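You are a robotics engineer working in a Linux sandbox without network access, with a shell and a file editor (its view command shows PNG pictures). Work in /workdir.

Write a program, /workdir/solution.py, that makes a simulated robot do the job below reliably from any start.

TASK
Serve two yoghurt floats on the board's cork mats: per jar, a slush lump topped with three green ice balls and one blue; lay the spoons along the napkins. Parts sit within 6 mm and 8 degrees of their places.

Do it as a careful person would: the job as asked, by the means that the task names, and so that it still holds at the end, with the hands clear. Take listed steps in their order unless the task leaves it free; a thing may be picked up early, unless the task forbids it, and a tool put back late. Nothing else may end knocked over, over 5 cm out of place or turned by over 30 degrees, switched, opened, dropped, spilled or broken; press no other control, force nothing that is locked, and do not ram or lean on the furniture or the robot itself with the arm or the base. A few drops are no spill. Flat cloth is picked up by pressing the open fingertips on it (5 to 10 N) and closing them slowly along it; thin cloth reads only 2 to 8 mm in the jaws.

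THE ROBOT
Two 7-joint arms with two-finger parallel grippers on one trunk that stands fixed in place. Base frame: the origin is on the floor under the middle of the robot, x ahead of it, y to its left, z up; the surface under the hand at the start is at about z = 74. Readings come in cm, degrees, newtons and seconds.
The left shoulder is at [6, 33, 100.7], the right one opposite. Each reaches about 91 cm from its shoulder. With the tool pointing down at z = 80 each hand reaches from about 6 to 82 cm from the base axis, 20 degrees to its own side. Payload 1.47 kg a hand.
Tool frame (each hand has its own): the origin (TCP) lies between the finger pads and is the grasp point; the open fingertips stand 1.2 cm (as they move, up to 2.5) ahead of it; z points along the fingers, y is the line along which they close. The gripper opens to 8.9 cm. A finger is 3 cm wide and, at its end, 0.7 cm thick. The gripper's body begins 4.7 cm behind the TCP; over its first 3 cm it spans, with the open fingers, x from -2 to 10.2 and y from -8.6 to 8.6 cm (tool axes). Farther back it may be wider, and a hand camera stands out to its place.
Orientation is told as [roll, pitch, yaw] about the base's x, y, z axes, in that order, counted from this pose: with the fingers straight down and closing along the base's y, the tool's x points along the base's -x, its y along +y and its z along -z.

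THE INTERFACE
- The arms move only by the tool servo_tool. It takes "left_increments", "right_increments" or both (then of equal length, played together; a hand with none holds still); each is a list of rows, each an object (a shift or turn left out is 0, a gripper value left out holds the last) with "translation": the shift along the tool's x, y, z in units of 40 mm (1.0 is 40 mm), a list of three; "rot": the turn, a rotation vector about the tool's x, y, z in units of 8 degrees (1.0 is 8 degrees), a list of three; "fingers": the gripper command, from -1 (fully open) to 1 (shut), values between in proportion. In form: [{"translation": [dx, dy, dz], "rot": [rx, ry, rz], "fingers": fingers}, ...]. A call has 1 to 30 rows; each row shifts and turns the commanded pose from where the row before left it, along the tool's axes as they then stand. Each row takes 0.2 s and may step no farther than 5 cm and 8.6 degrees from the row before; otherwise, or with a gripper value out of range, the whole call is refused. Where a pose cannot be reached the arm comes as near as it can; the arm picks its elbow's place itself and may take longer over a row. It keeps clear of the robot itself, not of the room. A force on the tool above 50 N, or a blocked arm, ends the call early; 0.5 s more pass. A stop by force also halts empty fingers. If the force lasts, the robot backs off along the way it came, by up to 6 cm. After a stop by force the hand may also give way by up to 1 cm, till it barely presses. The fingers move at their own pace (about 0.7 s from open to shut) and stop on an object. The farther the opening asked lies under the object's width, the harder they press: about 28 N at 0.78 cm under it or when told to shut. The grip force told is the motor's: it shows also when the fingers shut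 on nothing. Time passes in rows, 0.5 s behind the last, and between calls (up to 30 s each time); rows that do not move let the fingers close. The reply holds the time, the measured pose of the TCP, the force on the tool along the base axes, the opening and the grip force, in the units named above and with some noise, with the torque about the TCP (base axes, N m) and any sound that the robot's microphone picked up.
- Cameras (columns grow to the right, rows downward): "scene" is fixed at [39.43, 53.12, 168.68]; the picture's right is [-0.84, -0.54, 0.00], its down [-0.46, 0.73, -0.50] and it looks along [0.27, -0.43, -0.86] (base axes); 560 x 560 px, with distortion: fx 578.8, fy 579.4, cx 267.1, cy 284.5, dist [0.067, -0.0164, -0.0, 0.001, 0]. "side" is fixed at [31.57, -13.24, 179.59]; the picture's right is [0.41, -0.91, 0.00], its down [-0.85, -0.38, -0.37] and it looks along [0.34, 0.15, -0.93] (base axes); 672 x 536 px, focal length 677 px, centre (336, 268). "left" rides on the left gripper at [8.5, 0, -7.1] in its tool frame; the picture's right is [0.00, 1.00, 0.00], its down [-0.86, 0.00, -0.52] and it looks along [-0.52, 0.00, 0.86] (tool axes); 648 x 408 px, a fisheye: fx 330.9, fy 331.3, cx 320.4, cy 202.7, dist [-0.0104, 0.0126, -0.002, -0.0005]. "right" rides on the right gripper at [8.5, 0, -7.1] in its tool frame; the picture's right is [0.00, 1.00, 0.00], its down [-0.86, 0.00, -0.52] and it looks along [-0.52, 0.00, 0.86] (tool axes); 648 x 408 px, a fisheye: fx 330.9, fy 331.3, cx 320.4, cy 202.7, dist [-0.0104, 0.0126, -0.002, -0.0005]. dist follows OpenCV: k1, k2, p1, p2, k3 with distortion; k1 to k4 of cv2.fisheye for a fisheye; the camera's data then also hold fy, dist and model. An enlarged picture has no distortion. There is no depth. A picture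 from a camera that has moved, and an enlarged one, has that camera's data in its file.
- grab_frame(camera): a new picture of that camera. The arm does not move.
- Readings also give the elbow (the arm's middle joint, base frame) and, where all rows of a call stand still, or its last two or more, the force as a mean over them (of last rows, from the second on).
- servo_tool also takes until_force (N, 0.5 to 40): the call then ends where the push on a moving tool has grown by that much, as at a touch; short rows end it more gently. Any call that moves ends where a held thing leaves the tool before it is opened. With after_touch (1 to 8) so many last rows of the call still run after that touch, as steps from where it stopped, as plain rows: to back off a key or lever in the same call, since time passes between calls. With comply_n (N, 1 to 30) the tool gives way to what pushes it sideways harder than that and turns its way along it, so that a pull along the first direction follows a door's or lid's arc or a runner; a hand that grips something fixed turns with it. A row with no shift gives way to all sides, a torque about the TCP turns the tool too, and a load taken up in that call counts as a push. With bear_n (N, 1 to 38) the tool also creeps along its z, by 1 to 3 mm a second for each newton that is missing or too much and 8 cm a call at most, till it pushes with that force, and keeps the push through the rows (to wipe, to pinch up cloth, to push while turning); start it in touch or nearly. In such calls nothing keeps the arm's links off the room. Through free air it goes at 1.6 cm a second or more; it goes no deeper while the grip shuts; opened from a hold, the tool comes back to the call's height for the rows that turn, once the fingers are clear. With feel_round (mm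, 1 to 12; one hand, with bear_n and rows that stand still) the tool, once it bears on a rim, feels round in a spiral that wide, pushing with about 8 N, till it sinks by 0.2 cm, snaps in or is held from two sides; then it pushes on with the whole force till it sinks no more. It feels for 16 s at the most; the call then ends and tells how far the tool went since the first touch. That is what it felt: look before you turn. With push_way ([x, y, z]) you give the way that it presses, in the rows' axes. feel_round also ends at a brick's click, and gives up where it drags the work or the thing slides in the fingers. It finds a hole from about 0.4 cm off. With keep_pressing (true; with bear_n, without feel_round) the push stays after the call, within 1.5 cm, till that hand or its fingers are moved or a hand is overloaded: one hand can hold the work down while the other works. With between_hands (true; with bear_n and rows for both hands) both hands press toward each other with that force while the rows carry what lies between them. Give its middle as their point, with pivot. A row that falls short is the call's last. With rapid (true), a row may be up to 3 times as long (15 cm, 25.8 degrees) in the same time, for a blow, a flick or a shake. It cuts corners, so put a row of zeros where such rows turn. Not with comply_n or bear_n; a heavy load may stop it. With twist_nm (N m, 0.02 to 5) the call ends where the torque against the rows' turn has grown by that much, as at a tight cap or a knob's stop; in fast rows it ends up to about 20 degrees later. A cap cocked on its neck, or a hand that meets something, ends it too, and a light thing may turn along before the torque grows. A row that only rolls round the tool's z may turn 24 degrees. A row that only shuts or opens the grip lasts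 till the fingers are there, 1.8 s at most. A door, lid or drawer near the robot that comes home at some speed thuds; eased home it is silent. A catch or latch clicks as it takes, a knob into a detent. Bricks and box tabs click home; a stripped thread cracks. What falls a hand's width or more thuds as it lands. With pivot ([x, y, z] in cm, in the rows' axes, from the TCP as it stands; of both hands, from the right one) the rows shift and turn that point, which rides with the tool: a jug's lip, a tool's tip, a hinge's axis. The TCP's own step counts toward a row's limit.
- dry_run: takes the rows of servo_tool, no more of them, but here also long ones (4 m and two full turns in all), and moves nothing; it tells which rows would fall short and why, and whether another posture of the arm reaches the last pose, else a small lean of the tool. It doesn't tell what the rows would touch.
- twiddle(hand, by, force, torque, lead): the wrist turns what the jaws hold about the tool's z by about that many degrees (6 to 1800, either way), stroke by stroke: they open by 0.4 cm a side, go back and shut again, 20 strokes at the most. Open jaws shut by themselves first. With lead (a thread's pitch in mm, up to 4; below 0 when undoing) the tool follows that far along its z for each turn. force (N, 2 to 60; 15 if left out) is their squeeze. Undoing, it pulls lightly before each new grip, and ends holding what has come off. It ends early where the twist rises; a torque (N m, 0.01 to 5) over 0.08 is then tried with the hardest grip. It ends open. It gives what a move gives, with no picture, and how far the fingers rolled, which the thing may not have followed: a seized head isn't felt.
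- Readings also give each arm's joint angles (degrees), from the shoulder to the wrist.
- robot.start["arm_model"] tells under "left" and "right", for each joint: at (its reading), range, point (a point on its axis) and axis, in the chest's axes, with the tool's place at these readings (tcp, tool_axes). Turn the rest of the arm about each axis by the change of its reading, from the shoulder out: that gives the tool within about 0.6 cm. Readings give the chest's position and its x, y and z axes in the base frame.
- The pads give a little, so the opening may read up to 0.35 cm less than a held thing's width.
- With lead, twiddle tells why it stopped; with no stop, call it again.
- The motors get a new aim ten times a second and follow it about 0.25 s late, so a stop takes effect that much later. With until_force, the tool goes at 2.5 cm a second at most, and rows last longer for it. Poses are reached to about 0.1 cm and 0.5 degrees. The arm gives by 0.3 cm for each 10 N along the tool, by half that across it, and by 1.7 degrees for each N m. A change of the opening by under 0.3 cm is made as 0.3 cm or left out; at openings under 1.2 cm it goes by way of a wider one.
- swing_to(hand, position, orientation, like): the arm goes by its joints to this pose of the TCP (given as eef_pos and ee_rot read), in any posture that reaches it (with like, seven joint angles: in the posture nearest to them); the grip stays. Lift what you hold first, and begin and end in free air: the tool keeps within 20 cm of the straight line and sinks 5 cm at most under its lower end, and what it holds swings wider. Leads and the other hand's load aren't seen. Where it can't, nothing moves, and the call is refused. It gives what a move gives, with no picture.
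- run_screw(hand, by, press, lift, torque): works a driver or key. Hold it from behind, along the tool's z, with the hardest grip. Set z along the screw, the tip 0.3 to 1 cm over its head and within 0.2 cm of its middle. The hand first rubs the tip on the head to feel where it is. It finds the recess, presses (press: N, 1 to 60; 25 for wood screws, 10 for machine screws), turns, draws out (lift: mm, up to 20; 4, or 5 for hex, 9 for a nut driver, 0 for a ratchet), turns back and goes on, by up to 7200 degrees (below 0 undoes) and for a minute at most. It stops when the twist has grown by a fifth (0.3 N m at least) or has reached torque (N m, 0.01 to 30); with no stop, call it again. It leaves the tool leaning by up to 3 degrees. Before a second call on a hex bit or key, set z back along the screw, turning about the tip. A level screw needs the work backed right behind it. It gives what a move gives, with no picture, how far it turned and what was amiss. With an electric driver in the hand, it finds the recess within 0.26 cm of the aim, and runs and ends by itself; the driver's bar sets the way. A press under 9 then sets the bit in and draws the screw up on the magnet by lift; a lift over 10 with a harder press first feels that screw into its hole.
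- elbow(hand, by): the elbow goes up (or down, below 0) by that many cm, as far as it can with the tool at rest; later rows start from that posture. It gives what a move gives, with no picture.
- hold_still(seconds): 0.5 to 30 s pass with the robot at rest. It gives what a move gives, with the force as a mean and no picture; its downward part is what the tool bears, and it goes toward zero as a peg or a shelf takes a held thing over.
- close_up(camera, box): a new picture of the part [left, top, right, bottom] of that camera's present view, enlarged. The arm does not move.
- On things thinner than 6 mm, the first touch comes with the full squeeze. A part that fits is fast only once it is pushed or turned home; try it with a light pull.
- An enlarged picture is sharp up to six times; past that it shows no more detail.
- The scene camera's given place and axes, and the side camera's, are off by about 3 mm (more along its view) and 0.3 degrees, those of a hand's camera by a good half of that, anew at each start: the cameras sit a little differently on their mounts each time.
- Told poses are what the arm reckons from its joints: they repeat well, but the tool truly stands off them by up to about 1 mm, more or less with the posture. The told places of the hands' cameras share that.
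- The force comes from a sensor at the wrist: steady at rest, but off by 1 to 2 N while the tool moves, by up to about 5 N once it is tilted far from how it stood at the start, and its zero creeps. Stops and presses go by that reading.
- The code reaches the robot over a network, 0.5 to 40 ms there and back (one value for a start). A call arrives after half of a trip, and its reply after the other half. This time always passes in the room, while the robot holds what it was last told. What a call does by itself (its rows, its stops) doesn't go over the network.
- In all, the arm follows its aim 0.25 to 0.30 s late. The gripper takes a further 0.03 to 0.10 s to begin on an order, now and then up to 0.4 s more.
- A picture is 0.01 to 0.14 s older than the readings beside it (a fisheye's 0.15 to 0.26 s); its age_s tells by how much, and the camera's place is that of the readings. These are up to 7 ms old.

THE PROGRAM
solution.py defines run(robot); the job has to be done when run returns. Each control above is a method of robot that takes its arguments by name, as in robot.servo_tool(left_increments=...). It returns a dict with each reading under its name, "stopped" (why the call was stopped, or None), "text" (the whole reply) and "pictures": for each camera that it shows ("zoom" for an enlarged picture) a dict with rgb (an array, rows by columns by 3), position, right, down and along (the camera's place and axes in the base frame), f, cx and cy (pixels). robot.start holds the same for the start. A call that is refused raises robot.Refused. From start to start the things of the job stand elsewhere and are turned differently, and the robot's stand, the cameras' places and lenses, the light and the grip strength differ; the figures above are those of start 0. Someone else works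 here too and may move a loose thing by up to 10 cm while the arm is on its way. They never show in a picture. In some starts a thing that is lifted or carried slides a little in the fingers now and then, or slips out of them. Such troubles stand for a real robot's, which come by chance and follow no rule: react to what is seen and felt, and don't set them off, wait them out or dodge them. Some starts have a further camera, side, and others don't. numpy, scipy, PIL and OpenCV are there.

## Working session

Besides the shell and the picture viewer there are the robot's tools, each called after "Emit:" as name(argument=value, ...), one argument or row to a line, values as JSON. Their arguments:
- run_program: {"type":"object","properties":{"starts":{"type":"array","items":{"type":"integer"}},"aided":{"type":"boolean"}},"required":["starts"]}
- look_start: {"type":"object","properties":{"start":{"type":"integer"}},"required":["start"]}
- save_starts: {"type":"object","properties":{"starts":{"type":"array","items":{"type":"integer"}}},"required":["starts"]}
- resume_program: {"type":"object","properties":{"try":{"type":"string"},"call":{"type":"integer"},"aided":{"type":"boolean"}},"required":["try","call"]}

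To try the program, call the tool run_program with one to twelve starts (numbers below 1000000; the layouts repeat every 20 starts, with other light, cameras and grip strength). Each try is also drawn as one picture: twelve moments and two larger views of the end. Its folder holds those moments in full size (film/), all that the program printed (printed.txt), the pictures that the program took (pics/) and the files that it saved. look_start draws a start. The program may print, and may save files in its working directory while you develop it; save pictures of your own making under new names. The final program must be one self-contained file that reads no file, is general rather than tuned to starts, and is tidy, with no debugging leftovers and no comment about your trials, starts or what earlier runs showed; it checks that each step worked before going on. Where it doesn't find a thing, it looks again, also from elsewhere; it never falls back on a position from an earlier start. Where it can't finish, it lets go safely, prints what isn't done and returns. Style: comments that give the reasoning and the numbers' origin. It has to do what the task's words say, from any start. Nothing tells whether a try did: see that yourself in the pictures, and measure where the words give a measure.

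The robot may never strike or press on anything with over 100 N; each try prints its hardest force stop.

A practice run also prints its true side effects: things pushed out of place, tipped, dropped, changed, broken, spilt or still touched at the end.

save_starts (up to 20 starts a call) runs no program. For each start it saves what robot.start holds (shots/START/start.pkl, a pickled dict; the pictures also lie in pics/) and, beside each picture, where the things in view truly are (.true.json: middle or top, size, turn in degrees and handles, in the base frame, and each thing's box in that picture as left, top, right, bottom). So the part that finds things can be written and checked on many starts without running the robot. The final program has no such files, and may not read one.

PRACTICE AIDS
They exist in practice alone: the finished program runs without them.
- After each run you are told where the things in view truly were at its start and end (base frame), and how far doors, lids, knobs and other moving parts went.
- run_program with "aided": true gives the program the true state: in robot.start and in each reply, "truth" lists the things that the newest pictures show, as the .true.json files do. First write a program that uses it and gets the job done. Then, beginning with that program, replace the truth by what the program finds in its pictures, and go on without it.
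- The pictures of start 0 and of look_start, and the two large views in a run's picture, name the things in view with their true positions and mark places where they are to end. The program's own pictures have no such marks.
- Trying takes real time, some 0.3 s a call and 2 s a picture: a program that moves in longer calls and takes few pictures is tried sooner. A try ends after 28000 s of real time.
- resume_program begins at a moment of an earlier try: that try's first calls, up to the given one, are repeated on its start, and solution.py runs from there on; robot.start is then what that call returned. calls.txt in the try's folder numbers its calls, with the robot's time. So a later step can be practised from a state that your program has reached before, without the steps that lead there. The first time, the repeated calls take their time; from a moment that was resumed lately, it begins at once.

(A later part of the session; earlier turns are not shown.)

```bash
cd /workdir && cat dev/chk.py | head -50; python3 dev/chk.py <<'E'
4000|72.7 3.4 95|72.2 8.4 73.8 -7.5|72.1 8.4 73.7 -7.5|71.5 16.3 96 73.1 0.5 95|71.0 7.0 72.2 -6.5 72.5 -9.1 70.6 9.6 73.6 7.0 75.2 -8.9|74.8 -6.3 73.3 9.6
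4001|55.7 6.2 -85|54.8 17.1 56.2 1.3|54.6 17.2 56.2 1.4|57.0 -6.7 -84 55.5 9.1 -85|55.8 18.4 54.9 2.6 56.3 16.1 53.3 18.4 57.3 2.6 57.6 0.2|53.7 16.0 55.2 -0.1
4002|65.3 1.7 -178|76.2 2.1 60.3 1.6|60.2 1.6 76.3 2.1|68.3 1.7 -179 52.3 1.1 -178|61.6 2.8 59.1 0.0 61.5 0.3 77.6 3.3 77.7 0.7 75.0 0.6|75.1 3.2 59.2 2.6
4003|59.9 4.4 -92|60.2 15.4 59.7 -0.6|59.7 -0.6 60.1 15.5|60.0 7.6 -92 59.6 -8.6 -92|59.0 16.7 61.4 16.6 58.5 0.7 61.2 -1.9 61.4 14.1 60.9 0.5|58.9 14.2 58.5 -1.8
4004|62.7 -0.4 -3|67.7 -0.7 51.7 0.1|51.9 0.4 67.7 -0.6|59.8 -0.1 -3 75.7 -1.0 -3|66.4 0.7 66.2 -1.9 50.1 -1.1 50.4 1.6 52.9 1.1 69.0 0.7|52.9 -1.2 69.0 -1.8
4005|58.0 5.0 -90|58.1 0.0 58.1 16.0|58.0 16.1 58.2 0.0|58.1 8.1 -90 58.2 -7.9 -90|59.5 -1.3 56.8 1.4 59.5 14.7 59.3 1.2 59.3 17.3 56.9 17.5|57.1 -1.1 56.9 15.0
4006|43.5 2.9 10|32.7 1.0 48.4 3.8|48.5 3.8 32.6 1.1|56.3 5.4 10 40.5 2.4 11|46.7 4.9 31.0 2.1 33.7 2.5 31.5 -0.4 47.1 2.4 49.4 5.4|49.7 2.9 34.1 0.0
4007|58.0 10.0 -90|58.1 5.0 58.1 21.0|58.1 20.9 58.1 5.1|58.1 13.1 -90 58.2 -3.0 -90|59.2 22.1 59.4 19.8 59.6 3.8 56.8 6.3 59.3 6.2 56.9 22.4|57.0 19.8 56.9 4.0
4008|58.0 -5.0 -90|58.0 6.0 58.0 -9.9|57.9 6.2 58.0 -9.8|58.2 -1.9 -90 58.1 -17.9 -90|59.4 -11.1 56.8 -8.6 59.4 4.7 59.4 7.3 56.7 7.2 59.2 -8.7|56.9 -11.0 56.9 4.8
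4009|61.5 -1.6 -97|60.9 -6.6 62.7 9.3|62.7 9.3 61.0 -6.7|60.2 -14.4 -96 62.0 1.5 -97|61.6 10.9 62.3 -5.5 64.2 10.5 64.1 7.9 59.9 -5.0 62.1 -7.9|61.5 8.3 59.7 -7.5
E
cd dev; python3 lumpsheet.py <<'E'
082_start4000 72.2 8.4 73.8 -7.5
082_start4001 54.8 17.1 56.2 1.3
082_start4002 76.2 2.1 60.3 1.6
082_start4003 60.2 15.4 59.7 -0.6
082_start4004 67.7 -0.7 51.7 0.1
082_start4005 58.1 0.0 58.1 16.0
082_start4006 32.7 1.0 48.4 3.8
082_start4007 58.1 5.0 58.1 21.0
082_start4008 58.0 6.0 58.0 -9.9
082_start4009 60.9 -6.6 62.7 9.3
E
ls -la /tmp/a.png
```

```text
"""chk.py < lines: start | bx by yaw | jars | lumps | spoons(x y yaw) | greens | blues  (end positions as told)"""
import sys,numpy as np
from scipy.optimize import linear_sum_assignment as L
for ln in sys.stdin:
    if not ln.strip(): continue
    s,b,*parts=[np.array(p.split(),float) for p in ln.split('|')]
    c,sn=np.cos(np.radians(b[2])),np.sin(np.radians(b[2]))
    own=lambda p:(p-b[:2])@np.array([[c,-sn],[sn,c]])
    M=(-11,5);k=1.22
    goals=[[(u,0) for u in M]]*2+[[(-3,.1),(13,.1)],[(u+a*k,e*k) for u in M for a,e in((-1,1),(1,1),(-1,-1))],[(u+k,-k) for u in M]]
    out=[];worst=0
    for n,p,g in zip('JLSGB',parts,goals):
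        p=p.reshape(len(g),-1);d=np.linalg.norm(own(p[:,:2])[:,None]-np.array(g),axis=2);i,j=L(d)
        out.append(f"{n}{d[i,j].max():.2f}"+(f"/{np.abs((p[:,2]-b[2]+180)%360-180).max():.0f}" if n=='S' else ''));worst=max(worst,d[i,j].max())
    print(int(s[0]),'ok ' if worst<.6 else 'BAD',*out)
4000 ok  J0.15 L0.17 S0.26/1 G0.36 B0.13
4001 ok  J0.10 L0.19 S0.10/1 G0.29 B0.18
4002 ok  J0.09 L0.13 S0.05/1 G0.26 B0.19
4003 ok  J0.08 L0.21 S0.23/0 G0.30 B0.12
4004 ok  J0.08 L0.29 S0.10/0 G0.35 B0.21
4005 ok  J0.10 L0.20 S0.14/0 G0.30 B0.34
4006 ok  J0.04 L0.13 S0.14/1 G0.34 B0.18
4007 ok  J0.10 L0.14 S0.10/0 G0.38 B0.25
4008 ok  J0.10 L0.22 S0.14/0 G0.22 B0.25
4009 ok  J0.14 L0.18 S0.22/1 G0.29 B0.21
-rw-r--r-- 1 agent agent 1172560 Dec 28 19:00 /tmp/a.png
```

```bash
cd /workdir && sed -n 420,800p solution.py
```

```text
                     "shade": self.rgb[..., 2] / 150.0,        # on cream, blue burns out last
                     "burnt": np.float32(self.rgb.max(2) > 248)}
        rows, columns = np.indices(self.rgb.shape[:2])
        # The fisheye's corners are black and the gripper's body fills the lowest rows.
        self.seen = ((np.hypot(columns - picture["cx"], rows - picture["cy"]) < 335)
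                     & (rows < 385)).astype(np.uint8)

    def calibrate(self, shift, cast):
        """Apply the camera's true place on its mount and the table's colour as it sees it."""
        self.eye = self.picture["position"] + tool_axes(self.pose) @ shift
        red, blue = np.moveaxis(self.chroma - np.float32(cast), 2, 0)
        light = self.maps["light"]
        faded = 0.2 * np.clip((self.rgb[..., 2] - 205.0) / 50.0, 0.0, 1.0)    # blue clips first
        self.maps.update(red=red, green=-red - blue, blue=blue - red + faded, cream=red - blue,
                         tan=(red - blue) * light, yellow=-blue, tint=np.hypot(red, blue),
                         slush=red - blue + 0.4 * light, steel=red - blue - 0.5 * light,
                         line=cv2.morphologyEx(light, cv2.MORPH_BLACKHAT, np.ones((7, 7))))
        for part in gripper(self.gap)[:8]:
            self.hide(self.pose[:3] + part @ tool_axes(self.pose).T)
        return self

    def project(self, points):
        """Pixel indices of points, by the fisheye model."""
        p = self.picture
        q = (points - self.eye) @ self.axes.T
        off = np.hypot(q[..., 0], q[..., 1]) + 1e-9
        angle = np.minimum(np.arctan2(off, q[..., 2]), 1.5)
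        scale = angle * np.polyval([*p["dist"][::-1], 1.0], angle ** 2) / off
        pixels = q[..., :2] * scale[..., None] * [p["f"], p["fy"]] + [p["cx"], p["cy"]]
        return (pixels - 0.5).astype(np.float32)

    def hide(self, points):
        """Mark what lies behind a convex cloud of points as unseen."""
        hull = cv2.convexHull(np.rint(self.project(points)).astype(np.int32))
        cv2.fillConvexPoly(self.seen, hull, 0)
        cv2.polylines(self.seen, [hull], True, 0, 6)

    def narrow(self, ring):
        """Mark all as unseen that does not show through a ring of points."""
        within = np.zeros_like(self.seen)
        self.seen &= cv2.fillConvexPoly(within, np.rint(self.project(ring)).astype(np.int32), 1)

    def sample(self, feature, points):
        """The feature at a 2-D array of points, and which of them are seen."""
        pixels = self.project(points)
        values = cv2.remap(self.maps[feature], pixels, None, cv2.INTER_LINEAR,
                           borderMode=cv2.BORDER_REPLICATE)
        return values, cv2.remap(self.seen, pixels, None, cv2.INTER_NEAREST) > 0


def top_view(views, feature, z):
    """The feature on the level z as a map, mostly from the steepest views; 0 where unseen."""
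    points = level(z)
    total, weights = 0.0, 1e-9
    for view in views:
        values, seen = view.sample(feature, points)
        weight = seen * ((view.eye[2] - z) / np.linalg.norm(points - view.eye, axis=-1)) ** 10
        weight *= 1.0 - 0.99 * view.sample("burnt", points)[0]
        total, weights = total + weight * values, weights + weight
    return np.float32(total / weights)


def matches(image, area, pattern, size, floor, spacing, yaws=(0.0,)):
    """Where in the area a map is higher within a pattern than on each of its sides, as (x, y, yaw),
    the best first.  pattern(u, v) gives the inner region and the sides, out to size."""
    x, y = np.meshgrid(*[np.arange(-size, size + CELL / 2, CELL)] * 2, indexing="ij")
    best, turn = np.zeros(image.shape), np.zeros(image.shape)
    for yaw in yaws:
        c, s, _ = unit(yaw)
        within, *sides = (np.float32(region / region.sum())
                          for region in pattern(c * x + s * y, c * y - s * x))
        score = area * np.min([cv2.filter2D(image, -1, within - side) for side in sides], 0)
        best, turn = np.maximum(score, best), np.where(score > best, yaw, turn)
    found = []
    while best.max() > floor and len(found) < 16:
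        at = np.unravel_index(best.argmax(), best.shape)
        found.append((MAP_X[at], MAP_Y[at], turn[at]))
        best[np.hypot(MAP_X - MAP_X[at], MAP_Y - MAP_Y[at]) < spacing] = 0.0
    return found


# ---------------------------------------------------------------------------------------------
# Fitting an outline to the edges in one or more views.

@dataclass
class Edge:
    """A chain of points with the feature higher on its left, as the camera sees it."""
    points: np.ndarray
    feature: str
    step: float               # a step in the feature that is clearly this edge
    rough: float = 0.04       # how far the true edge may wander from the chain
    form: str = "step"        # or "either" side higher, or a thin dark "line"


@dataclass
class Fit:
    place: np.ndarray
    agree: float              # share of the seen outline that has an edge where it should
    weakest: float            # the same for its worst edge, low also if that is hardly seen
    cover: float              # share of the outline that is seen, in the best view


def profiles(view, outline, place, offsets):
    """For each piece of the outline: edge strength across it, the blur of that, whether it is
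    seen, how each number of the place moves it, and which edge it belongs to."""
    edges = outline(view, place)
    nudged = [outline(view, place + nudge) for nudge in 0.01 * np.eye(len(place))]
    pitch = offsets[1] - offsets[0]
    for k, edge in enumerate(edges):
        middles = (edge.points[1:] + edge.points[:-1]) / 2
        rays = middles - view.eye
        across = np.cross(rays, np.diff(edge.points, axis=0))
        across /= np.linalg.norm(across, axis=1, keepdims=True)
        values, seen = view.sample(edge.feature,
                                   middles[:, None] + offsets[:, None] * across[:, None])
        blur = np.hypot(edge.rough, np.linalg.norm(rays, axis=1).mean() / view.picture["f"])
        width = blur / pitch
        order = 2 if edge.form == "line" else 1
        slope = ndimage.gaussian_filter1d(values, width, order=order, mode="nearest")
        # Scaled so that a sharp step, or a line as wide as the blur, reads its own height.
        strength = 2.5 * (-width) ** order * slope / edge.step
        if edge.form == "either":
            strength = np.abs(strength)
        moves = np.array([other[k].points - edge.points for other in nudged]) / 0.01
        levers = np.einsum("pnc,nc->np", (moves[:, 1:] + moves[:, :-1]) / 2, across)
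        yield (strength * seen, np.full(len(rays), blur), seen[:, len(offsets) // 2], levers,
               np.full(len(rays), k))


def fit(views, outline, guess, search, doubt):
    """The place near guess at which outline(view, place) lies on edges.  Each number is first
    searched within +-search, then all are refined, held to the guess within about doubt."""
    guess, search, doubt = (np.asarray(a, float) for a in (guess, search, doubt))
    place, pitch = guess.copy(), 0.04
    for stage in range(4):
        reach = 0.6 if stage else 0.6 + 1.5 * search[:3].max()
        offsets = pitch * np.arange(-int(reach / pitch), int(reach / pitch) + 1)
        parts = [[np.concatenate(a) for a in zip(*profiles(view, outline, place, offsets))]
                 for view in views]
        cover = max(part[2].mean() for part in parts)
        strength, blur, seen, levers, owner = (np.concatenate(a) for a in zip(*parts))
        if seen.sum() < 6:
            return Fit(guess, 0.0, 0.0, 0.0)
        strength, blur, levers = strength[seen], blur[seen], levers[seen]
        if stage == 0:
            votes = ndimage.uniform_filter1d(np.tanh(np.maximum(strength, -0.2)), 3)
            trials = combinations(*[np.linspace(-s, s, 17) if s else [0.0] for s in search])
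            totals = sum(np.interp(trials @ lever, offsets, row)
                         for lever, row in zip(levers, votes))
            place += trials[totals.argmax()]
            continue
        near = strength * (np.abs(offsets) < (4.0 - 0.6 * stage) * blur[:, None])
        peak = near[:, 1:-1].argmax(1) + 1
        low, top, high = (strength[np.arange(len(peak)), peak + k] for k in (-1, 0, 1))
        between = np.clip((high - low) / np.maximum(4 * top - 2 * low - 2 * high, 1e-6), -1, 1)
        errors, change = offsets[peak] + pitch * between, np.zeros(len(place))
        for _ in range(5):
            misfit = (errors - levers @ change) / blur
            weight = np.clip(top, 0.0, 1.0) ** 2 / blur ** 2 / (1.0 + misfit ** 2) ** 2
            change = np.linalg.solve(levers.T * weight @ levers + np.diag(doubt ** -2.0),
                                     levers.T * weight @ errors + (guess - place) / doubt ** 2)
        place += change
    good = (top > 0.5) & (np.abs(misfit) < 1.5)
    shares = np.bincount(owner[seen], good, owner.max() + 1) / np.maximum(
        np.bincount(owner, seen), 0.4 * np.bincount(owner))
    return Fit(place, good.mean(), shares.min(), cover)


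def chain(a, b, step=0.3):
    return np.linspace(a, b, 2 + int(np.linalg.norm(np.subtract(b, a)) / step))


def loop(box, step=0.3):
    """A level box's outline, anticlockwise from above."""
    corners = [(box[i], box[j], 0.0) for i, j in ((0, 2), (1, 2), (1, 3), (0, 3), (0, 2))]
    return np.vstack([chain(a, b, step)[:-1] for a, b in zip(corners, corners[1:])]
                     + corners[:1])


CIRCLE = unit(np.linspace(0.0, 360.0, 61))


def silhouette(view, middle, radius, half, rounding, axis=UP):
    """The outline of a drum whose lower and upper edge are rounded by the two radii given; that
    of a ball if all sizes are equal."""
    ray = middle - view.eye
    distance = np.linalg.norm(ray)
    side = np.cross(ray, view.axes[1])
    side /= np.linalg.norm(side)
    lean = radius / distance
    around = unit(np.linspace(0.0, 360.0, 241))[:, :2] @ [side, np.cross(side, ray / distance)]
    normals = around * np.sqrt(1 - lean ** 2) - lean * ray / distance
    along = normals @ axis[:, None]
    outward, rounding = normals - along * axis, np.where(along < 0.0, *rounding)
    outward /= np.linalg.norm(outward, axis=1, keepdims=True)
    points = (middle + (radius - rounding) * outward + rounding * normals
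              + (half - rounding) * np.tanh(8.0 * along) * axis)
    length = np.r_[0.0, np.linalg.norm(np.diff(points @ view.axes[:2].T, axis=0), axis=1).cumsum()]
    return np.column_stack([np.interp(np.linspace(0.0, length[-1], len(CIRCLE)), length, column)
                            for column in points.T])


def finger_outline(view, shift):
    """The edges of the fully open pads as they seem to stand if the camera is off its told place
    by shift.  That is some 0.15 cm on each axis, as much as a ball has to spare in a jar."""
    inner, outer, end, side = 4.465, 5.24, 1.075, 1.48
    pieces = (((-side, inner, end - 2.6), (-side, inner, end - 0.15)),
              ((0.15 - side, inner, end), (1.2, inner, end)),
              ((side, inner + 0.25, end), (side, inner + 0.6, end)),
              ((side, outer, end - 0.2), (side, outer, end - 2.2)))
    chains = [np.linspace(a, b, 13) for a, b in pieces]
    chains += [points[::-1] * [1.0, -1.0, 1.0] for points in chains]
    return [Edge(view.pose[:3] + (points - shift) @ tool_axes(view.pose).T, "light", 0.3, 0.02)
            for points in chains]


def table_cast(views):
    """The table's colour in a camera: it fills most of the working area."""
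    points = level(TABLE)[48:240:4, 80:-80:4]
    colours = []
    for view in views:
        columns, rows = np.rint(view.project(points.reshape(-1, 3))).astype(int).T
        above_fingers = (rows >= 0) & (rows < 240) & (columns > 40) & (columns < 600)
        at = rows[above_fingers], columns[above_fingers]
        colours.append(view.chroma[at][view.maps["burnt"][at] == 0])
    colours = np.concatenate(colours)
    cast = np.median(colours, 0)
    for _ in range(3):
        cast = np.median(colours[np.linalg.norm(colours - cast, axis=1) < 0.07], 0)
    return cast


# ---------------------------------------------------------------------------------------------
# Finding the things: a coarse match on a top view gives candidates, and one counts only if its
# whole outline then fits the pictures at a height where such a thing can lie.

def outline_of(kind):
    """The function that gives a thing's edges, for a view and a place.  Balls and lumps have no
    yaw; their fourth number is by how much they look larger than they usually do."""
    def ball(view, place):
        size, step = 1.15 + place[3], 0.2 if kind == "green" else 0.12
        return [Edge(silhouette(view, place[:3], size, size, (size, size)), kind, step, 0.03)]

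    def lump(view, place):
        points = silhouette(view, place[:3], 2.55 + place[3], HALF[kind] + place[3], (0.9, 0.9))
        return [Edge(points, "slush", 0.25, 0.08)]

    def jar(view, place):
        rim = place[:3] + RIM * CIRCLE + [0.0, 0.0, HALF[kind] - 0.1]
        return [Edge(rim, "light", 0.12, 0.1, "line")]

    def spoon(view, place):
        bowl = BOWL_MIDDLE + BOWL_RADII * CIRCLE[::2] + 0.1 * UP
        return [Edge(to_room(place, loop(HANDLE, 0.2) + [0.0, 0.0, 0.2]), "tan", 0.1, 0.06),
                Edge(to_room(place, bowl), "steel", 0.2, 0.06, "either")]

    def board(view, place):
        cork = [MAT_RADIUS * CIRCLE + [u, 0.0, 0.0] for u in MATS]
        return ([Edge(to_room(place, loop(box)), "light", 0.5) for box in NAPKINS]
                + [Edge(to_room(place, mat), "tan", 0.2, 0.15) for mat in cork])

    def rest(view, place):
        return [Edge(to_room(place, loop(REST)), "red", 0.2, 0.15)]

    def card(view, place):
        top = 6.0 * np.array([np.tan(np.radians(CARD_LEAN)), 0.0, 1.0])
        left, right = np.array([[0.0, CARD_HALF, 0.0], [0.0, -CARD_HALF, 0.0]])
        return [Edge(to_room(place, chain(a, b, 0.5)), "light", 0.15, 0.15)
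                for a, b in ((left + top, left), (left, right), (right, right + top))]

    return dict(jar=jar, lump=lump, spoon=spoon, board=board, rest=rest, card=card).get(kind, ball)


def nearest(views, place, count):
    """The views that show a place from nearest, of those that show it at all."""
    around = place[:3] + 2.0 * CIRCLE[None, ::10]
    showing = [view for view in views if view.sample("light", around)[1].mean() > 0.3]
    return sorted(showing, key=lambda view: np.linalg.norm(view.eye - place[:3]))[:count]


def looks_like(view, kind, place):
    """Whether the colour within a fitted outline is that of the kind."""
    middle, radius = {"jar": (-1.0, 2.0), "lump": (0.5, 1.6)}.get(kind, (0.0, 0.8))
    points = np.linspace(0.2, 1.0, 4)[:, None, None] * radius * CIRCLE[::4] + [0.0, 0.0, middle]
    if kind == "spoon":
        points = chain((0.0, -6.0, 0.4), (0.0, 1.0, 0.4))[None]

    def colour(feature):
        values, seen = view.sample(feature, to_room(place, points))
        return np.median(values[seen]) if seen.any() else np.nan

    # The dish and the board are darker than any of them, unless the hand is near and shades them.
    if not colour("light") > np.interp(view.eye[2] - place[2], (12.0, 30.0), (0.2, 0.55)):
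        return False
    burnt = colour("burnt") > 0.5             # right under a lamp, little is left of any colour
    if kind in BALLS:
        return colour(kind) > (0.08 if burnt else 0.19 if kind == "green" else 0.12)
    if kind == "spoon":
        return colour("cream") > 0.35 and colour("green") > -0.05
    return burnt or colour("cream") > 0.28 and colour("red") < 0.27 and colour("green") < 0.22


def refit(views, kind, guess, search=0.6, expected=True):
    """The fit of a thing that lies about at the guess, or None if it is not there.  Where none is
    expected, each of its edges has to show, unless nearly all of the outline does."""
    spoon = kind == "spoon"
    guess = np.r_[guess[:3], guess[3] if spoon else 0.0]
    found = fit(views, outline_of(kind), guess, (search, search, 0.0, 5.0 * spoon),
                (1.0, 1.0, 0.5, 10.0) if spoon else (1.0, 1.0, 0.2, 0.04))
    enough = 0.4 if kind in BALLS else 0.55       # the balls' colours tell much by themselves
    shown = found.agree if expected or found.agree > 0.7 else found.weakest
    if shown < enough or found.cover < 0.5 or abs(found.place[2] - guess[2]) > 2.0:
        return None
    # A jar that is expected may be full already, so its colour tells nothing.
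    return found if expected and kind == "jar" or looks_like(views[-1], kind, found.place) else None


def upside_down(view, spoon):
    """Whether a spoon that is seen from above shows its back.  That mirrors the room's lamps half
    a radius from the bowl's middle toward them; the hollow side does so as far the other way."""
    disc = np.linspace(0.1, 0.9, 9)[:, None, None] * CIRCLE[1:]
    light = view.sample("light", to_room(spoon, BOWL_MIDDLE + BOWL_RADII * disc))[0]
    glint = np.maximum(light - np.median(light), 0.0) ** 2
    return (glint * (disc @ axes_of(spoon) @ LAMPS - 0.1)).sum() > 0.0


def bowl_edges(view, spoon):
    """How sharply a spoon's bowl shows at the weaker of its sides, and between them.  An edge
    reads 0.05 or more; bare ground and soft shadows read 0.02 at most."""
    us, vs = np.arange(-1.5, 1.6, 0.1), np.arange(4.7, 5.8, 0.2)
    points = to_room(spoon, np.stack(np.broadcast_arrays(us, vs[:, None], 0.1), -1))
    light, cream = (view.sample(feature, points)[0] for feature in ("light", "cream"))
    bends = np.median(np.abs(np.diff([np.log(light + 0.05), cream], 2)).sum(0), 0)
    return min(bends[:5].max(), bends[-5:].max()), bends[5:-5].max()


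def sight_put(view, kind, guess):
    """The jar or spoon that was put at the guess, as a view from above shows it, or None.  A
    spoon that fell before may have been taken end for end, on its edge or upside down."""
    found = refit([view], kind, guess, 1.0 if kind == "jar" else 1.6)
    if found is None or kind == "jar":
        return found and Thing(kind, found.place)
    place = found.place
    if max(bowl_edges(view, place)) < 0.035:
        place = np.r_[to_room(place, [0.0, 2.0 * MID_HANDLE, 0.0]), place[3] + 180.0]
    sides, between = bowl_edges(view, place)
    on_edge = sides < 0.035 and between > 0.1
    return Thing(kind, place, tilt=90.0 if on_edge else 180.0 * upside_down(view, place))


def ring(inner, outer):
    return lambda u, v: (np.hypot(u, v) >= inner) & (np.hypot(u, v) <= outer)


def candidates(views, kind, area, floor):
    """Rough places where a thing of the kind may lie, at about the height of that floor."""
    def blobs(feature, z, top, radius, least):
        image = np.clip(top_view(views, feature, z) / top, 0.0, 1.0)
        within, around = ring(0.0, 0.85 * radius), ring(radius + 0.4, radius + 1.0)
        found = matches(image, area, lambda u, v: (within(u, v), around(u, v)), radius + 1.0, least,
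                        1.6 * radius)
        return [np.array([x, y, z, 0.0]) for x, y, _ in found]

    z = floor + HALF[kind]
    if kind in BALLS:
        return blobs(kind, z, 0.35 if kind == "green" else 0.22, RADIUS[kind], 0.25)
    if kind == "lump":
        return blobs("slush", z + 0.4, 0.9, RADIUS[kind], 0.15)
    if kind == "jar":
        image = np.clip(top_view(views, "line", z + HALF[kind]) / 0.2, 0.0, 1.0)
        on, inner, outer = ring(3.0, 3.4), ring(2.3, 2.7), ring(3.7, 4.1)
        found = matches(image, area, lambda u, v: (on(u, v), inner(u, v), outer(u, v)),
                        4.25, 0.1, 2.0)
        return [np.array([x, y, z, 0.0]) for x, y, _ in found]

    def handle(u, v):
        return [outside((middle - 0.3, middle + 0.3, -4.4, 4.4), u, v) < 0.0
                for middle in (0.0, -1.0, 1.0)]

    guesses = []
    for z in (z + 1.6, z):    # on its rest or on the board, or fallen on the table
```

View /tmp/a.png

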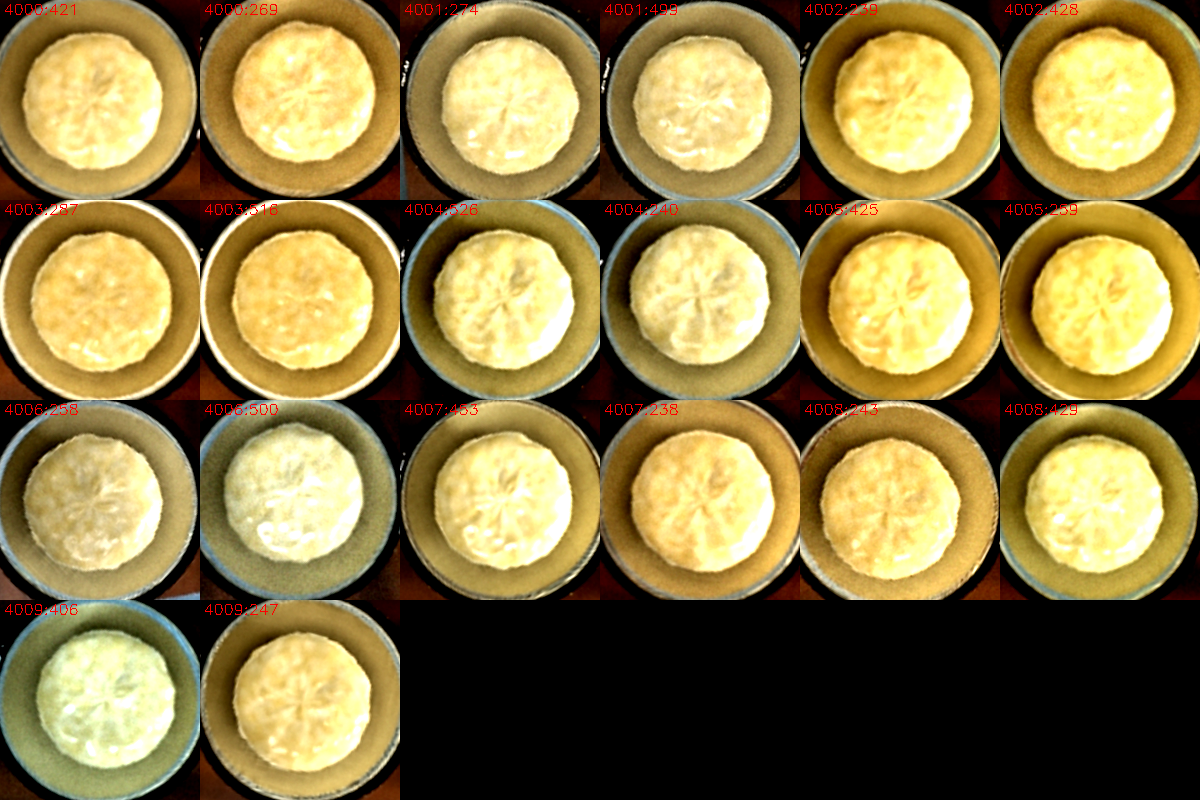

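```bash
cd /workdir && sed -n 800,1220p solution.py
```

```text
    for z in (z + 1.6, z):    # on its rest or on the board, or fallen on the table
        found = matches(top_view(views, "tan", z), area, handle, 4.75, 0.04, 2.5,
                        np.arange(0.0, 180.0, 6.0))
        guesses += [np.r_[[x, y, z] - MID_HANDLE * unit(yaw + end + 90.0), yaw + end]
                    for x, y, yaw in found for end in (0.0, 180.0)]
    return guesses


def find(views, kind, area, floor=TABLE, known=()):
    """The places of all things of a kind that the views show, the clearest first.  The views are
    tried singly, as the two cameras disagree by up to 0.4 cm from afar."""
    fits = []
    for n, guess in enumerate([*known, *candidates(views, kind, area, floor)]):
        for farther, view in enumerate(nearest(views, guess, 3)):
            found = refit([view], kind, guess, 1.0, n < len(known))
            if found:         # a slanting view also fits at a wrong height, so it counts less
                fits.append((found.agree + 0.3 * found.weakest - 0.2 * farther, found))
                break
    things = []
    for _, found in sorted(fits, key=lambda item: -item[0]):
        grip = to_room(found.place, [0.0, MID_HANDLE * (kind == "spoon"), 0.0])
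        if all(other.beside(grip) > (2.0 if kind == "spoon" else 0.5) for other in things):
            things.append(Thing(kind, found.place))
    return [thing.place for thing in things]


def find_sunk_lump(view, jar):
    """The lump in a jar that is seen from above, in a list; empty if it has none.  It is as cream
    as the yoghurt, but casts a shadow on that.  It may lie flat, lean on the glass or stand on
    its edge."""
    def fit_at(tilt, yaw):
        def outline(view, place):
            axis = cos * UP + sin * unit(place[3])
            points = silhouette(view, place[:3], 2.5, 1.33, LUMP_EDGES, axis)
            return [Edge(points, "light", 0.1, 0.07)]

        sin, cos = np.sin(np.radians(tilt)), np.cos(np.radians(tilt))
        guess = jar[:3] + LUMP_IN_JAR * UP
        if tilt:                  # it stands higher, and toward one side
            guess += (RADIUS["lump"] - HALF["lump"]) * UP - 0.7 * unit(yaw)
        search = 0.7 if tilt else 1.3
        found = fit([view], outline, np.r_[guess, yaw], (search, search, 0.0, 0.0),
                    (2.0, 2.0, 0.05, 10.0))
        return found.agree - 0.1 * bool(tilt), Thing("lump", found.place, True, tilt)

    view.narrow(jar[:3] + (MOUTH - 0.25) * CIRCLE + HALF["jar"] * UP)
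    fits = [fit_at(0.0, 0.0)]
    if fits[0][0] < 0.8:
        fits += [fit_at(tilt, yaw) for tilt in (35.0, 45.0, 57.0, 68.0, 90.0) for yaw in HEADINGS]
    agree, lump = max(fits, key=lambda found: found[0])
    # The outline is much the same either way round.  One that leans has its top toward the axis.
    if lump.tilt == 0.0:
        lump.flipped = relief(view, lump.place) < 0.005
    elif lump.tilt == 90.0:
        lump.place[3] += max((0.0, 180.0), key=lambda turn: roughness(view, lump.place, turn))
    elif unit(lump.place[3]) @ (lump.place[:3] - jar[:3]) > 0.0:
        lump.place[3] += 180.0
    return [lump] if agree > 0.48 else []     # an empty jar reads under 0.3, a lump over 0.65


def relief(view, lump):
    """How unevenly the middle of a lump that lies flat is lit, apart from its yellow speckle.  Its
    heaped top reads 0.006 or more, its flat underside 0.004 at most."""
    def detail(image):
        fine = ndimage.gaussian_filter(image, 1.5) - ndimage.gaussian_filter(image, 5.0)
        return fine[np.hypot(us[:, None], us) < 1.4]

    us = np.arange(-1.6, 1.61, 0.05)
    grid = lump[:3] + np.stack(np.broadcast_arrays(us[:, None], us, HALF["lump"]), -1)
    shade = detail(np.log(view.sample("shade", grid)[0] + 0.05))
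    speckle = detail(view.sample("yellow", grid)[0])
    return np.std(shade - speckle * (shade @ speckle) / (speckle @ speckle + 1e-9))


def roughness(view, lump, turn):
    """How ragged the outline of a lump on its edge is, on the side that is turned so far from its
    yaw.  Along its flat underside that reads about 0.005, along its heaped top over 0.012."""
    us, vs = np.arange(1.05, 1.85, 0.01), np.arange(-1.6, 1.61, 0.1)
    grid = np.stack(np.broadcast_arrays(us, vs[:, None], 0.5), -1)
    light, seen = view.sample("light", to_room(lump + [0.0, 0.0, 0.0, turn], grid))
    rise = ndimage.gaussian_filter(np.log(light + 0.05), (1.5, 3.0), order=(0, 1), mode="nearest")
    edge = (rise * seen).argmin(1)
    shown = seen[np.arange(len(vs)), np.minimum(edge + 4, len(us) - 1)] & (edge > 0)
    if shown.sum() < 12:
        return np.inf
    vs, us = vs[shown], us[edge[shown]]
    return np.std(us - np.polyval(np.polyfit(vs, us, 2), vs))


def slide_of(view, kind, middle):
    """How far a ball or lump that was taken at the tool-frame point middle has slid toward the
    fingertips; None if it is gone.  One view can't tell which way it slid, as the outline is too
    lumpy to give its distance, so that is taken to be downward."""
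    def in_room(place):
        return np.r_[view.pose[:3] + tool_axes(view.pose) @ place[:3], place[3]]

    def outline(view, place):     # in the hand's shade its colour shows less than its brightness
        edge, = outline_of(kind)(view, in_room(place))
        return [edge, Edge(edge.points, "light", 0.15, edge.rough, "either")]

    found = fit([view], outline, np.r_[middle, 0.0], (0.0, 0.0, 1.0, 0.15), (0.02, 0.05, 1.0, 0.1))
    if found.agree > 0.35 and looks_like(view, kind, in_room(found.place)):
        return found.place[2] - middle[2]
    return None


def fit_board(views, guess, search):
    return fit(views, outline_of("board"), guess, (search, search, 0.0, 4.0 * search),
               (1.0, 1.0, 0.01, 5.0))


def find_board(views, area, yaws):
    """The board is the one large reddish thing.  Turned half round it would still have its
    napkins and one mat in place, so several candidates are compared."""
    def pattern(u, v):
        edge = outside(BOARD, u, v)
        paper = np.min([outside(box, u, v) for box in NAPKINS], 0) < 0.0
        return (edge < 0.0) & ~paper, paper | ((edge > 0.0) & (edge < 1.0))

    image = np.clip((top_view(views, "red", BOARD_TOP) - 0.12) / 0.2, 0.0, 1.0)
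    guesses = []
    for x, y, yaw in matches(image, area, pattern, 18.5, 0.2, 5.0, yaws)[:3]:
        guess = np.array([x, y, BOARD_TOP, yaw])
        between_napkins = np.mean(NAPKINS, 0)[:2].mean()
        guesses += [guess, np.r_[to_room(guess, [2 * between_napkins, 0.0, 0.0]), yaw + 180.0]]
    fits = [fit_board(views, guess, 1.5) for guess in guesses
            if np.abs(wrap(guess[3] - yaws)).min() < 10.0]
    best = max(fits, key=lambda found: found.agree, default=None)
    return best.place if best and best.agree > 0.45 else None     # jars may cover both mats


def find_rest(views, area, yaw):
    """Off the board, the rest is the only wooden thing that large.  It is all but square, so its
    yaw has to be known roughly."""
    def pattern(u, v):
        edge = outside(REST, u, v)
        return edge < 0.0, (edge > 0.5) & (edge < 1.5)

    image = np.clip((top_view(views, "red", REST_TOP) - 0.12) / 0.2, 0.0, 1.0)
    yaws = yaw + np.arange(-42.0, 43.0, 6.0)
    for x, y, turn in matches(image, area, pattern, 8.0, 0.5, 5.0, yaws)[:3]:
        guess = np.array([x, y, REST_TOP, turn])
        found = fit(nearest(views, guess, 2), outline_of("rest"), guess, (0.8, 0.8, 0.0, 6.0),
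                    (1.0, 1.0, 0.01, 5.0))
        if found.agree > 0.5:
            return found.place
    return None


def find_card(views, area):
    """The card is the only pale thing that wide; it faces the robot."""
    def pattern(u, v):
        edge = outside((0.0, 3.0, -CARD_HALF, CARD_HALF), u, v)
        return edge < 0.0, (edge > 0.0) & (edge < 2.0) & (u < 3.0)

    image = np.clip(top_view(views, "cream", TABLE) / 0.15, 0.0, 1.0)
    for x, y, yaw in matches(image, area, pattern, 23.5, 0.3, 5.0, np.arange(-30, 31, 3.0))[:3]:
        found = fit(views, outline_of("card"), [x, y, TABLE, yaw], (1.0, 1.5, 0.0, 2.0),
                    (1.0, 1.0, 0.01, 3.0))
        if found.agree > 0.4:
            return found.place
    return None


def hide_card(view, card):
    """The card shows balls and jars too.  It is hidden strip by strip, as the fisheye bends it."""
    if card is not None:
        top = CARD_HEIGHT * np.array([np.tan(np.radians(CARD_LEAN)), 0.0, 1.0])
        for v in np.arange(-CARD_HALF, CARD_HALF, 3.0):
            sides = [chain((0.0, side, 0.0), top + (0.0, side, 0.0), 4.0) for side in (v, v + 3.0)]
            view.hide(to_room(card, np.vstack(sides)))


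def bare_table(views):
    """The cells that show nothing but the table, and the table's whole top."""
    light = top_view(views, "light", TABLE)
    bare = (top_view(views, "tint", TABLE) < 0.085) & (light > 0.65 * np.median(light))
    labels = ndimage.label(ndimage.binary_opening(bare, iterations=4))[0]
    largest = labels == np.bincount(labels[labels > 0], minlength=1).argmax()
    top = np.zeros(bare.shape, np.uint8)
    cv2.fillConvexPoly(top, cv2.convexHull(cv2.findNonZero(np.uint8(largest))), 1)
    return bare, ndimage.binary_erosion(top, iterations=4)


# ---------------------------------------------------------------------------------------------
# What stands on the table, and the choice of hand, hold and way.

ABOVE_RIM = 0.2               # the fingers don't fit into a jar with a load: they stop this high


@dataclass
class Jaws:
    """Openings for one kind of thing.  Ice and slush dent when they are squeezed by more than
    about 0.2 cm, however little force the motor tells, so they are held by opening alone."""
    wide: float               # on the way down to it
    asked: float              # to hold it
    holding: tuple            # what the opening reads with it in the grip
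    loose: float              # to let it go


JAWS = {"jar": Jaws(OPEN, 0.0, (6.7, 8.6), OPEN), "lump": Jaws(6.6, 4.52, (4.6, 5.2), 6.6),
        "green": Jaws(4.0, 2.25, (2.0, 2.6), 3.0), "spoon": Jaws(2.6, 0.0, (0.5, 1.4), 2.2)}
JAWS["blue"] = JAWS["green"]


@dataclass
class Goal:
    place: np.ndarray
    jar: Thing = None         # the jar that the thing goes into, if any


@dataclass
class Hold:
    """How the hand stands to a thing."""
    middle: np.ndarray        # the thing's middle in the tool frame
    heading: float            # for a spoon, counted from the spoon's yaw
    tilt: float
    roll: float
    cost: float
    family: tuple             # a thing taken by one hold can be put down by any of its family


def holds(kind):
    """The holds for a kind of thing.  Tilting adds reach, about 4 cm for each 10 degrees."""
    end = tip(np.mean(JAWS[kind].holding))
    found = []

    def add(on_thing, in_tool, headings, tilt, roll, cost, family):
        axes = tool_axes([0.0, 0.0, 0.0, headings[0], tilt, roll])
        middle = np.array(in_tool) - np.array(on_thing) @ axes
        found.extend(Hold(middle, heading, tilt, roll, cost, family) for heading in headings)

    for tilt in np.arange(-24.0, 49.0, 8.0) if kind == "spoon" else np.arange(0.0, 41.0, 8.0):
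        sin, cos = np.sin(np.radians(tilt)), np.cos(np.radians(tilt))
        cost = (tilt / 24.0) ** 2
        if kind == "jar":
            # As near the belly as the rim allows: there is room for 5.55 cm behind the tips.
            below_rim = min(5.1, (5.55 - 3.33 * sin) / cos)
            add((0, 0, HALF[kind] - below_rim), (0, 0, end), HEADINGS, tilt, 0.0, 2 * cost, tilt)
        elif kind == "lump":
            # As high as is safe (its side ends 0.8 above its middle), so that it hangs well into
            # the jar's mouth: the farther it falls, the more it bounces.
            add((0, 0, 0.45), (-PAD * sin, 0, end), HEADINGS, tilt, 0.0, 2 * cost, tilt)
        elif kind in BALLS:
            # The pads' lowest corners go 0.95 below its middle, or less if it lies in a hollow.
            for low, extra in ((0.95, 0.0), (0.55, 1.5)):
                depth = min(0.8, (low - PAD * (1.0 - sin) * sin) / cos)
                if depth > 0.3:
                    add((0, 0, 0), (-PAD * sin, 0, end - depth), HEADINGS, tilt, 0.0,
                        cost + extra, None)
        else:
            # By the handle, the pads' lowest corners 0.2 above its underside.  Beside a jar the
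            # gripper is too wide, so it has to stand or lean toward one end of the spoon.
            for v, end_on, roll in itertools.product(GRIPS, (90.0, 270.0), np.arange(-10, 11, 5.0)):
                # Tilt and roll together turn the closing line, which has to be square to it.
                skew = direction(np.zeros(2), tool_axes([0.0, 0.0, 0.0, 90.0, tilt, roll])[:, 1])
                add((0, v, PAD * abs(sin) - 0.3 + 0.01 * abs(roll)), (0, 0, end), [end_on - skew],
                    tilt, roll, 0.5 * cost + 0.15 * abs(roll) + 0.3 * abs(v - MID_HANDLE),
                    (v, end_on, tilt, roll))
    return found


class Room:
    """What is known to stand on the table."""

    def __init__(self):
        self.things = []
        self.board = self.rest = self.card = None
        self.area = None          # the map's cells in which things can lie
        self.clutter = np.full(MAP_X.shape, 99.0)         # each cell's distance from other things
        self.blur = 0.0           # of the poses' scores, so that what failed is tried otherwise
        self.chance = np.random.default_rng(0)

    def loose(self, kind):
        return [thing for thing in self.things if thing.kind == kind and not thing.served]

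    def map_clutter(self, bare):
        """Whatever is neither bare table nor known is the dish or the mould."""
        taken = ~bare & self.area & (over_box(self.board, BOARD, level(TABLE)) > 1.5)
        if self.rest is not None:
            taken &= over_box(self.rest, REST, level(TABLE)) > 1.0
        for thing in self.things:
            # Seen from the side, a thing also hides some of the table beside it.
            distance = thing.beside(level(TABLE)) - {"jar": 3.5, "lump": 1.5}.get(thing.kind, 1.0)
            if thing.kind == "jar" or taken[(distance > 0.0) & (distance < 0.8)].mean() < 0.5:
                taken &= distance > 0.0
        taken = ndimage.binary_opening(ndimage.binary_closing(taken, iterations=4), np.ones((6, 6)))
        taken = ndimage.binary_closing(taken, iterations=9)       # across a spoon that lies on it
        self.clutter = CELL * (ndimage.distance_transform_edt(~taken) - 1.0)

    def ground(self, points):
        """The height of the table under the point(s), or of the flat thing that stands there."""
        z = np.where(self.clutter[cells(points)] < 0.0, LOW_TOP, TABLE)
        tops = [(self.board, BOARD, BOARD_TOP), (self.rest, REST, REST_TOP)]
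        for place, box, top in tops + [(self.rest, fork, SADDLE) for fork in FORKS]:
            if place is not None:
                z = np.where(over_box(place, box, points) < 0.0, top, z)
        return z

    def resting(self, kind, place):
        """The place with the height that a thing has when it lies there."""
        floor = self.ground(place[:3])
        if kind == "spoon":       # it bridges the highest ground before and behind its grip
            vs = np.arange(HANDLE[2], BOWL[3], 0.3)
            z, behind = self.ground(to_room(place, np.outer(vs, [0.0, 1.0, 0.0]))), vs < MID_HANDLE
            share = (MID_HANDLE - vs[behind, None]) / (vs[~behind] - vs[behind, None])
            floor = ((1.0 - share) * z[behind, None] + share * z[~behind]).max()
        elif floor == BOARD_TOP:
            from_mat = min(apart(to_own(self.board, place[:3]), (u, 0.0)) for u in MATS)
            floor = floor - MAT_DEPTH * (from_mat < MAT_RADIUS - (1.15 if kind in BALLS else 2.65))
        elif floor == LOW_TOP:    # on the dish's floor or in one of the mould's hollows
            floor = TABLE + 0.45 * (kind != "jar")
        return np.r_[place[:2], floor + HALF[kind], place[3]]

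    def clearance(self, points, skip=()):
        """The distance of each point from all but the things to skip, among them TABLE.
        Heights are known better than outlines, so room above a flat thing counts five times."""
        def over(top):
            return 5.0 * (points[..., 2] - top)

        room = over(-np.inf if TABLE in skip else TABLE)
        room = np.minimum(room, corner(self.clutter[cells(points)], over(LOW_TOP)))
        if self.board is not None:
            room = np.minimum(room, corner(over_box(self.board, BOARD, points), over(BOARD_TOP)))
        low, high = points.reshape(-1, 3).min(0) - 12.0, points.reshape(-1, 3).max(0) + 12.0

        def near(place):
            return (low < place[:3]).all() and (place[:3] < high).all()

        if self.rest is not None and near(self.rest):
            u, v, _ = np.moveaxis(to_own(self.rest, points), -1, 0)
            forks = np.min([outside(fork, u, v) for fork in FORKS], 0)
            room = np.minimum(room, corner(outside(REST, u, v), over(REST_TOP)))
            room = np.minimum(room, corner(forks, over(FORK_TOP)))
        if self.card is not None:
            u, v, z = np.moveaxis(to_own(self.card, points), -1, 0)
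            lean = np.radians(CARD_LEAN)
            before = corner(z * np.sin(lean) - u * np.cos(lean), np.abs(v) - CARD_HALF)
            room = np.minimum(room, corner(before, z - CARD_HEIGHT))
        for thing in self.things:
            if thing not in skip and near(thing.place):
                above = points[..., 2] - thing.place[2] - HALF[thing.kind]
                room = np.minimum(room, corner(thing.beside(points), 2.0 * above))
        return room

    def room_at(self, poses, cloud, skip=()):
        """The least clearance of a cloud of tool-frame points at each pose."""
        return self.clearance(carried(poses, cloud), skip).min(1)


def pose_for(arm, kind, hold, goal, middle=None):
    """The pose in which the hand takes or lets go a thing at the goal."""
    heading = hold.heading + (goal.place[3] if kind == "spoon" else 0.0)
    bearing = arm.bearing(goal.place)
    pose = pose_with(goal.place[:3], hold.middle if middle is None else middle,
                     bearing + wrap(heading - bearing), hold.tilt, hold.roll)
    if goal.jar is not None:
        corner_of_pad = tool_axes(pose) @ [-PAD, 0.0, tip(JAWS[kind].asked)]
        pose[2] = goal.jar.place[2] + HALF["jar"] + ABOVE_RIM - corner_of_pad[2]
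    return pose


def rate(room, arm, poses, cloud, skip=()):
    """How well each pose suits the arm: 0 at best, -inf if it is out of reach or has no room.
    All obstacles stand on the table, so the way straight down to a free pose is free."""
    slack = np.minimum(arm.slack(poses), arm.slack([raised(pose) for pose in poses]))
    clear = np.zeros(len(poses))
    if (slack > 0.0).any():
        clear[slack > 0.0] = room.room_at(poses[slack > 0.0], cloud, skip)
    twist = np.abs(poses[:, 3] - arm.bearing(poses))
    # A nearer look may yet shift a place by 0.4 cm, so less room than that costs dear.
    score = -(2.0 * np.maximum(1.5 - clear, 0.0) ** 2 + 0.5 * np.maximum(2.0 - slack, 0.0)
              + 20.0 * np.maximum(0.55 - np.minimum(clear, slack), 0.0) + (twist / 150.0) ** 2)
    return np.where(clear > 0.15, room.chance.normal(score, room.blur), -np.inf)


def ranked(room, arm, thing, goal, choices, middle=None):
    """The best (score, hold) of each family for the thing at the goal."""
    jaws = JAWS[thing.kind]
    skip = [thing] + [other for other in room.things if goal.jar and other.served]
    poses = np.array([pose_for(arm, thing.kind, hold, goal, middle) for hold in choices])
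    cloud = np.vstack(gripper(jaws.wide) + gripper(np.mean(jaws.holding))[0:8:4])
    give = 0.1 if middle is None else 0.3         # the fingertips may just touch down beside it
    scores = rate(room, arm, shifted(poses, give * UP), cloud, skip)
    best = {}
    for score, hold in zip(scores - [hold.cost for hold in choices], choices):
        if score > best.get(hold.family, (-np.inf,))[0]:
            best[hold.family] = score, hold
    return best


@dataclass
class Plan:
    score: float
    arm: Arm
    thing: Thing
    hold: Hold
    goal: Goal


def plan_move(room, arms, things, goal):
    """The best way to bring one of the things to the goal.  If no hand can do it well in one go,
    the plan ends at a free spot of the table from which it can be taken anew."""
    kind = things[0].kind
    choices = holds(kind)

    def options(thing, at):
        return [ranked(room, arm, thing, at, choices) for arm in arms]

    def join(thing, first, last, at):
        plans = [Plan(score + put[family][0], arm, thing, hold, at)
                 for arm, take, put in zip(arms, first, last)
                 for family, (score, hold) in take.items() if family in put]
        return max(plans, key=lambda plan: plan.score, default=Plan(-np.inf, None, thing, None, at))

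    takes = {thing: options(thing, Goal(thing.place)) for thing in things}
    puts = options(things[0], goal)
    best = max((join(thing, takes[thing], puts, goal) for thing in things),
               key=lambda plan: plan.score)
    detour = 8.0              # what a second handling costs, in the units of the scores
    if best.score < -detour:
```

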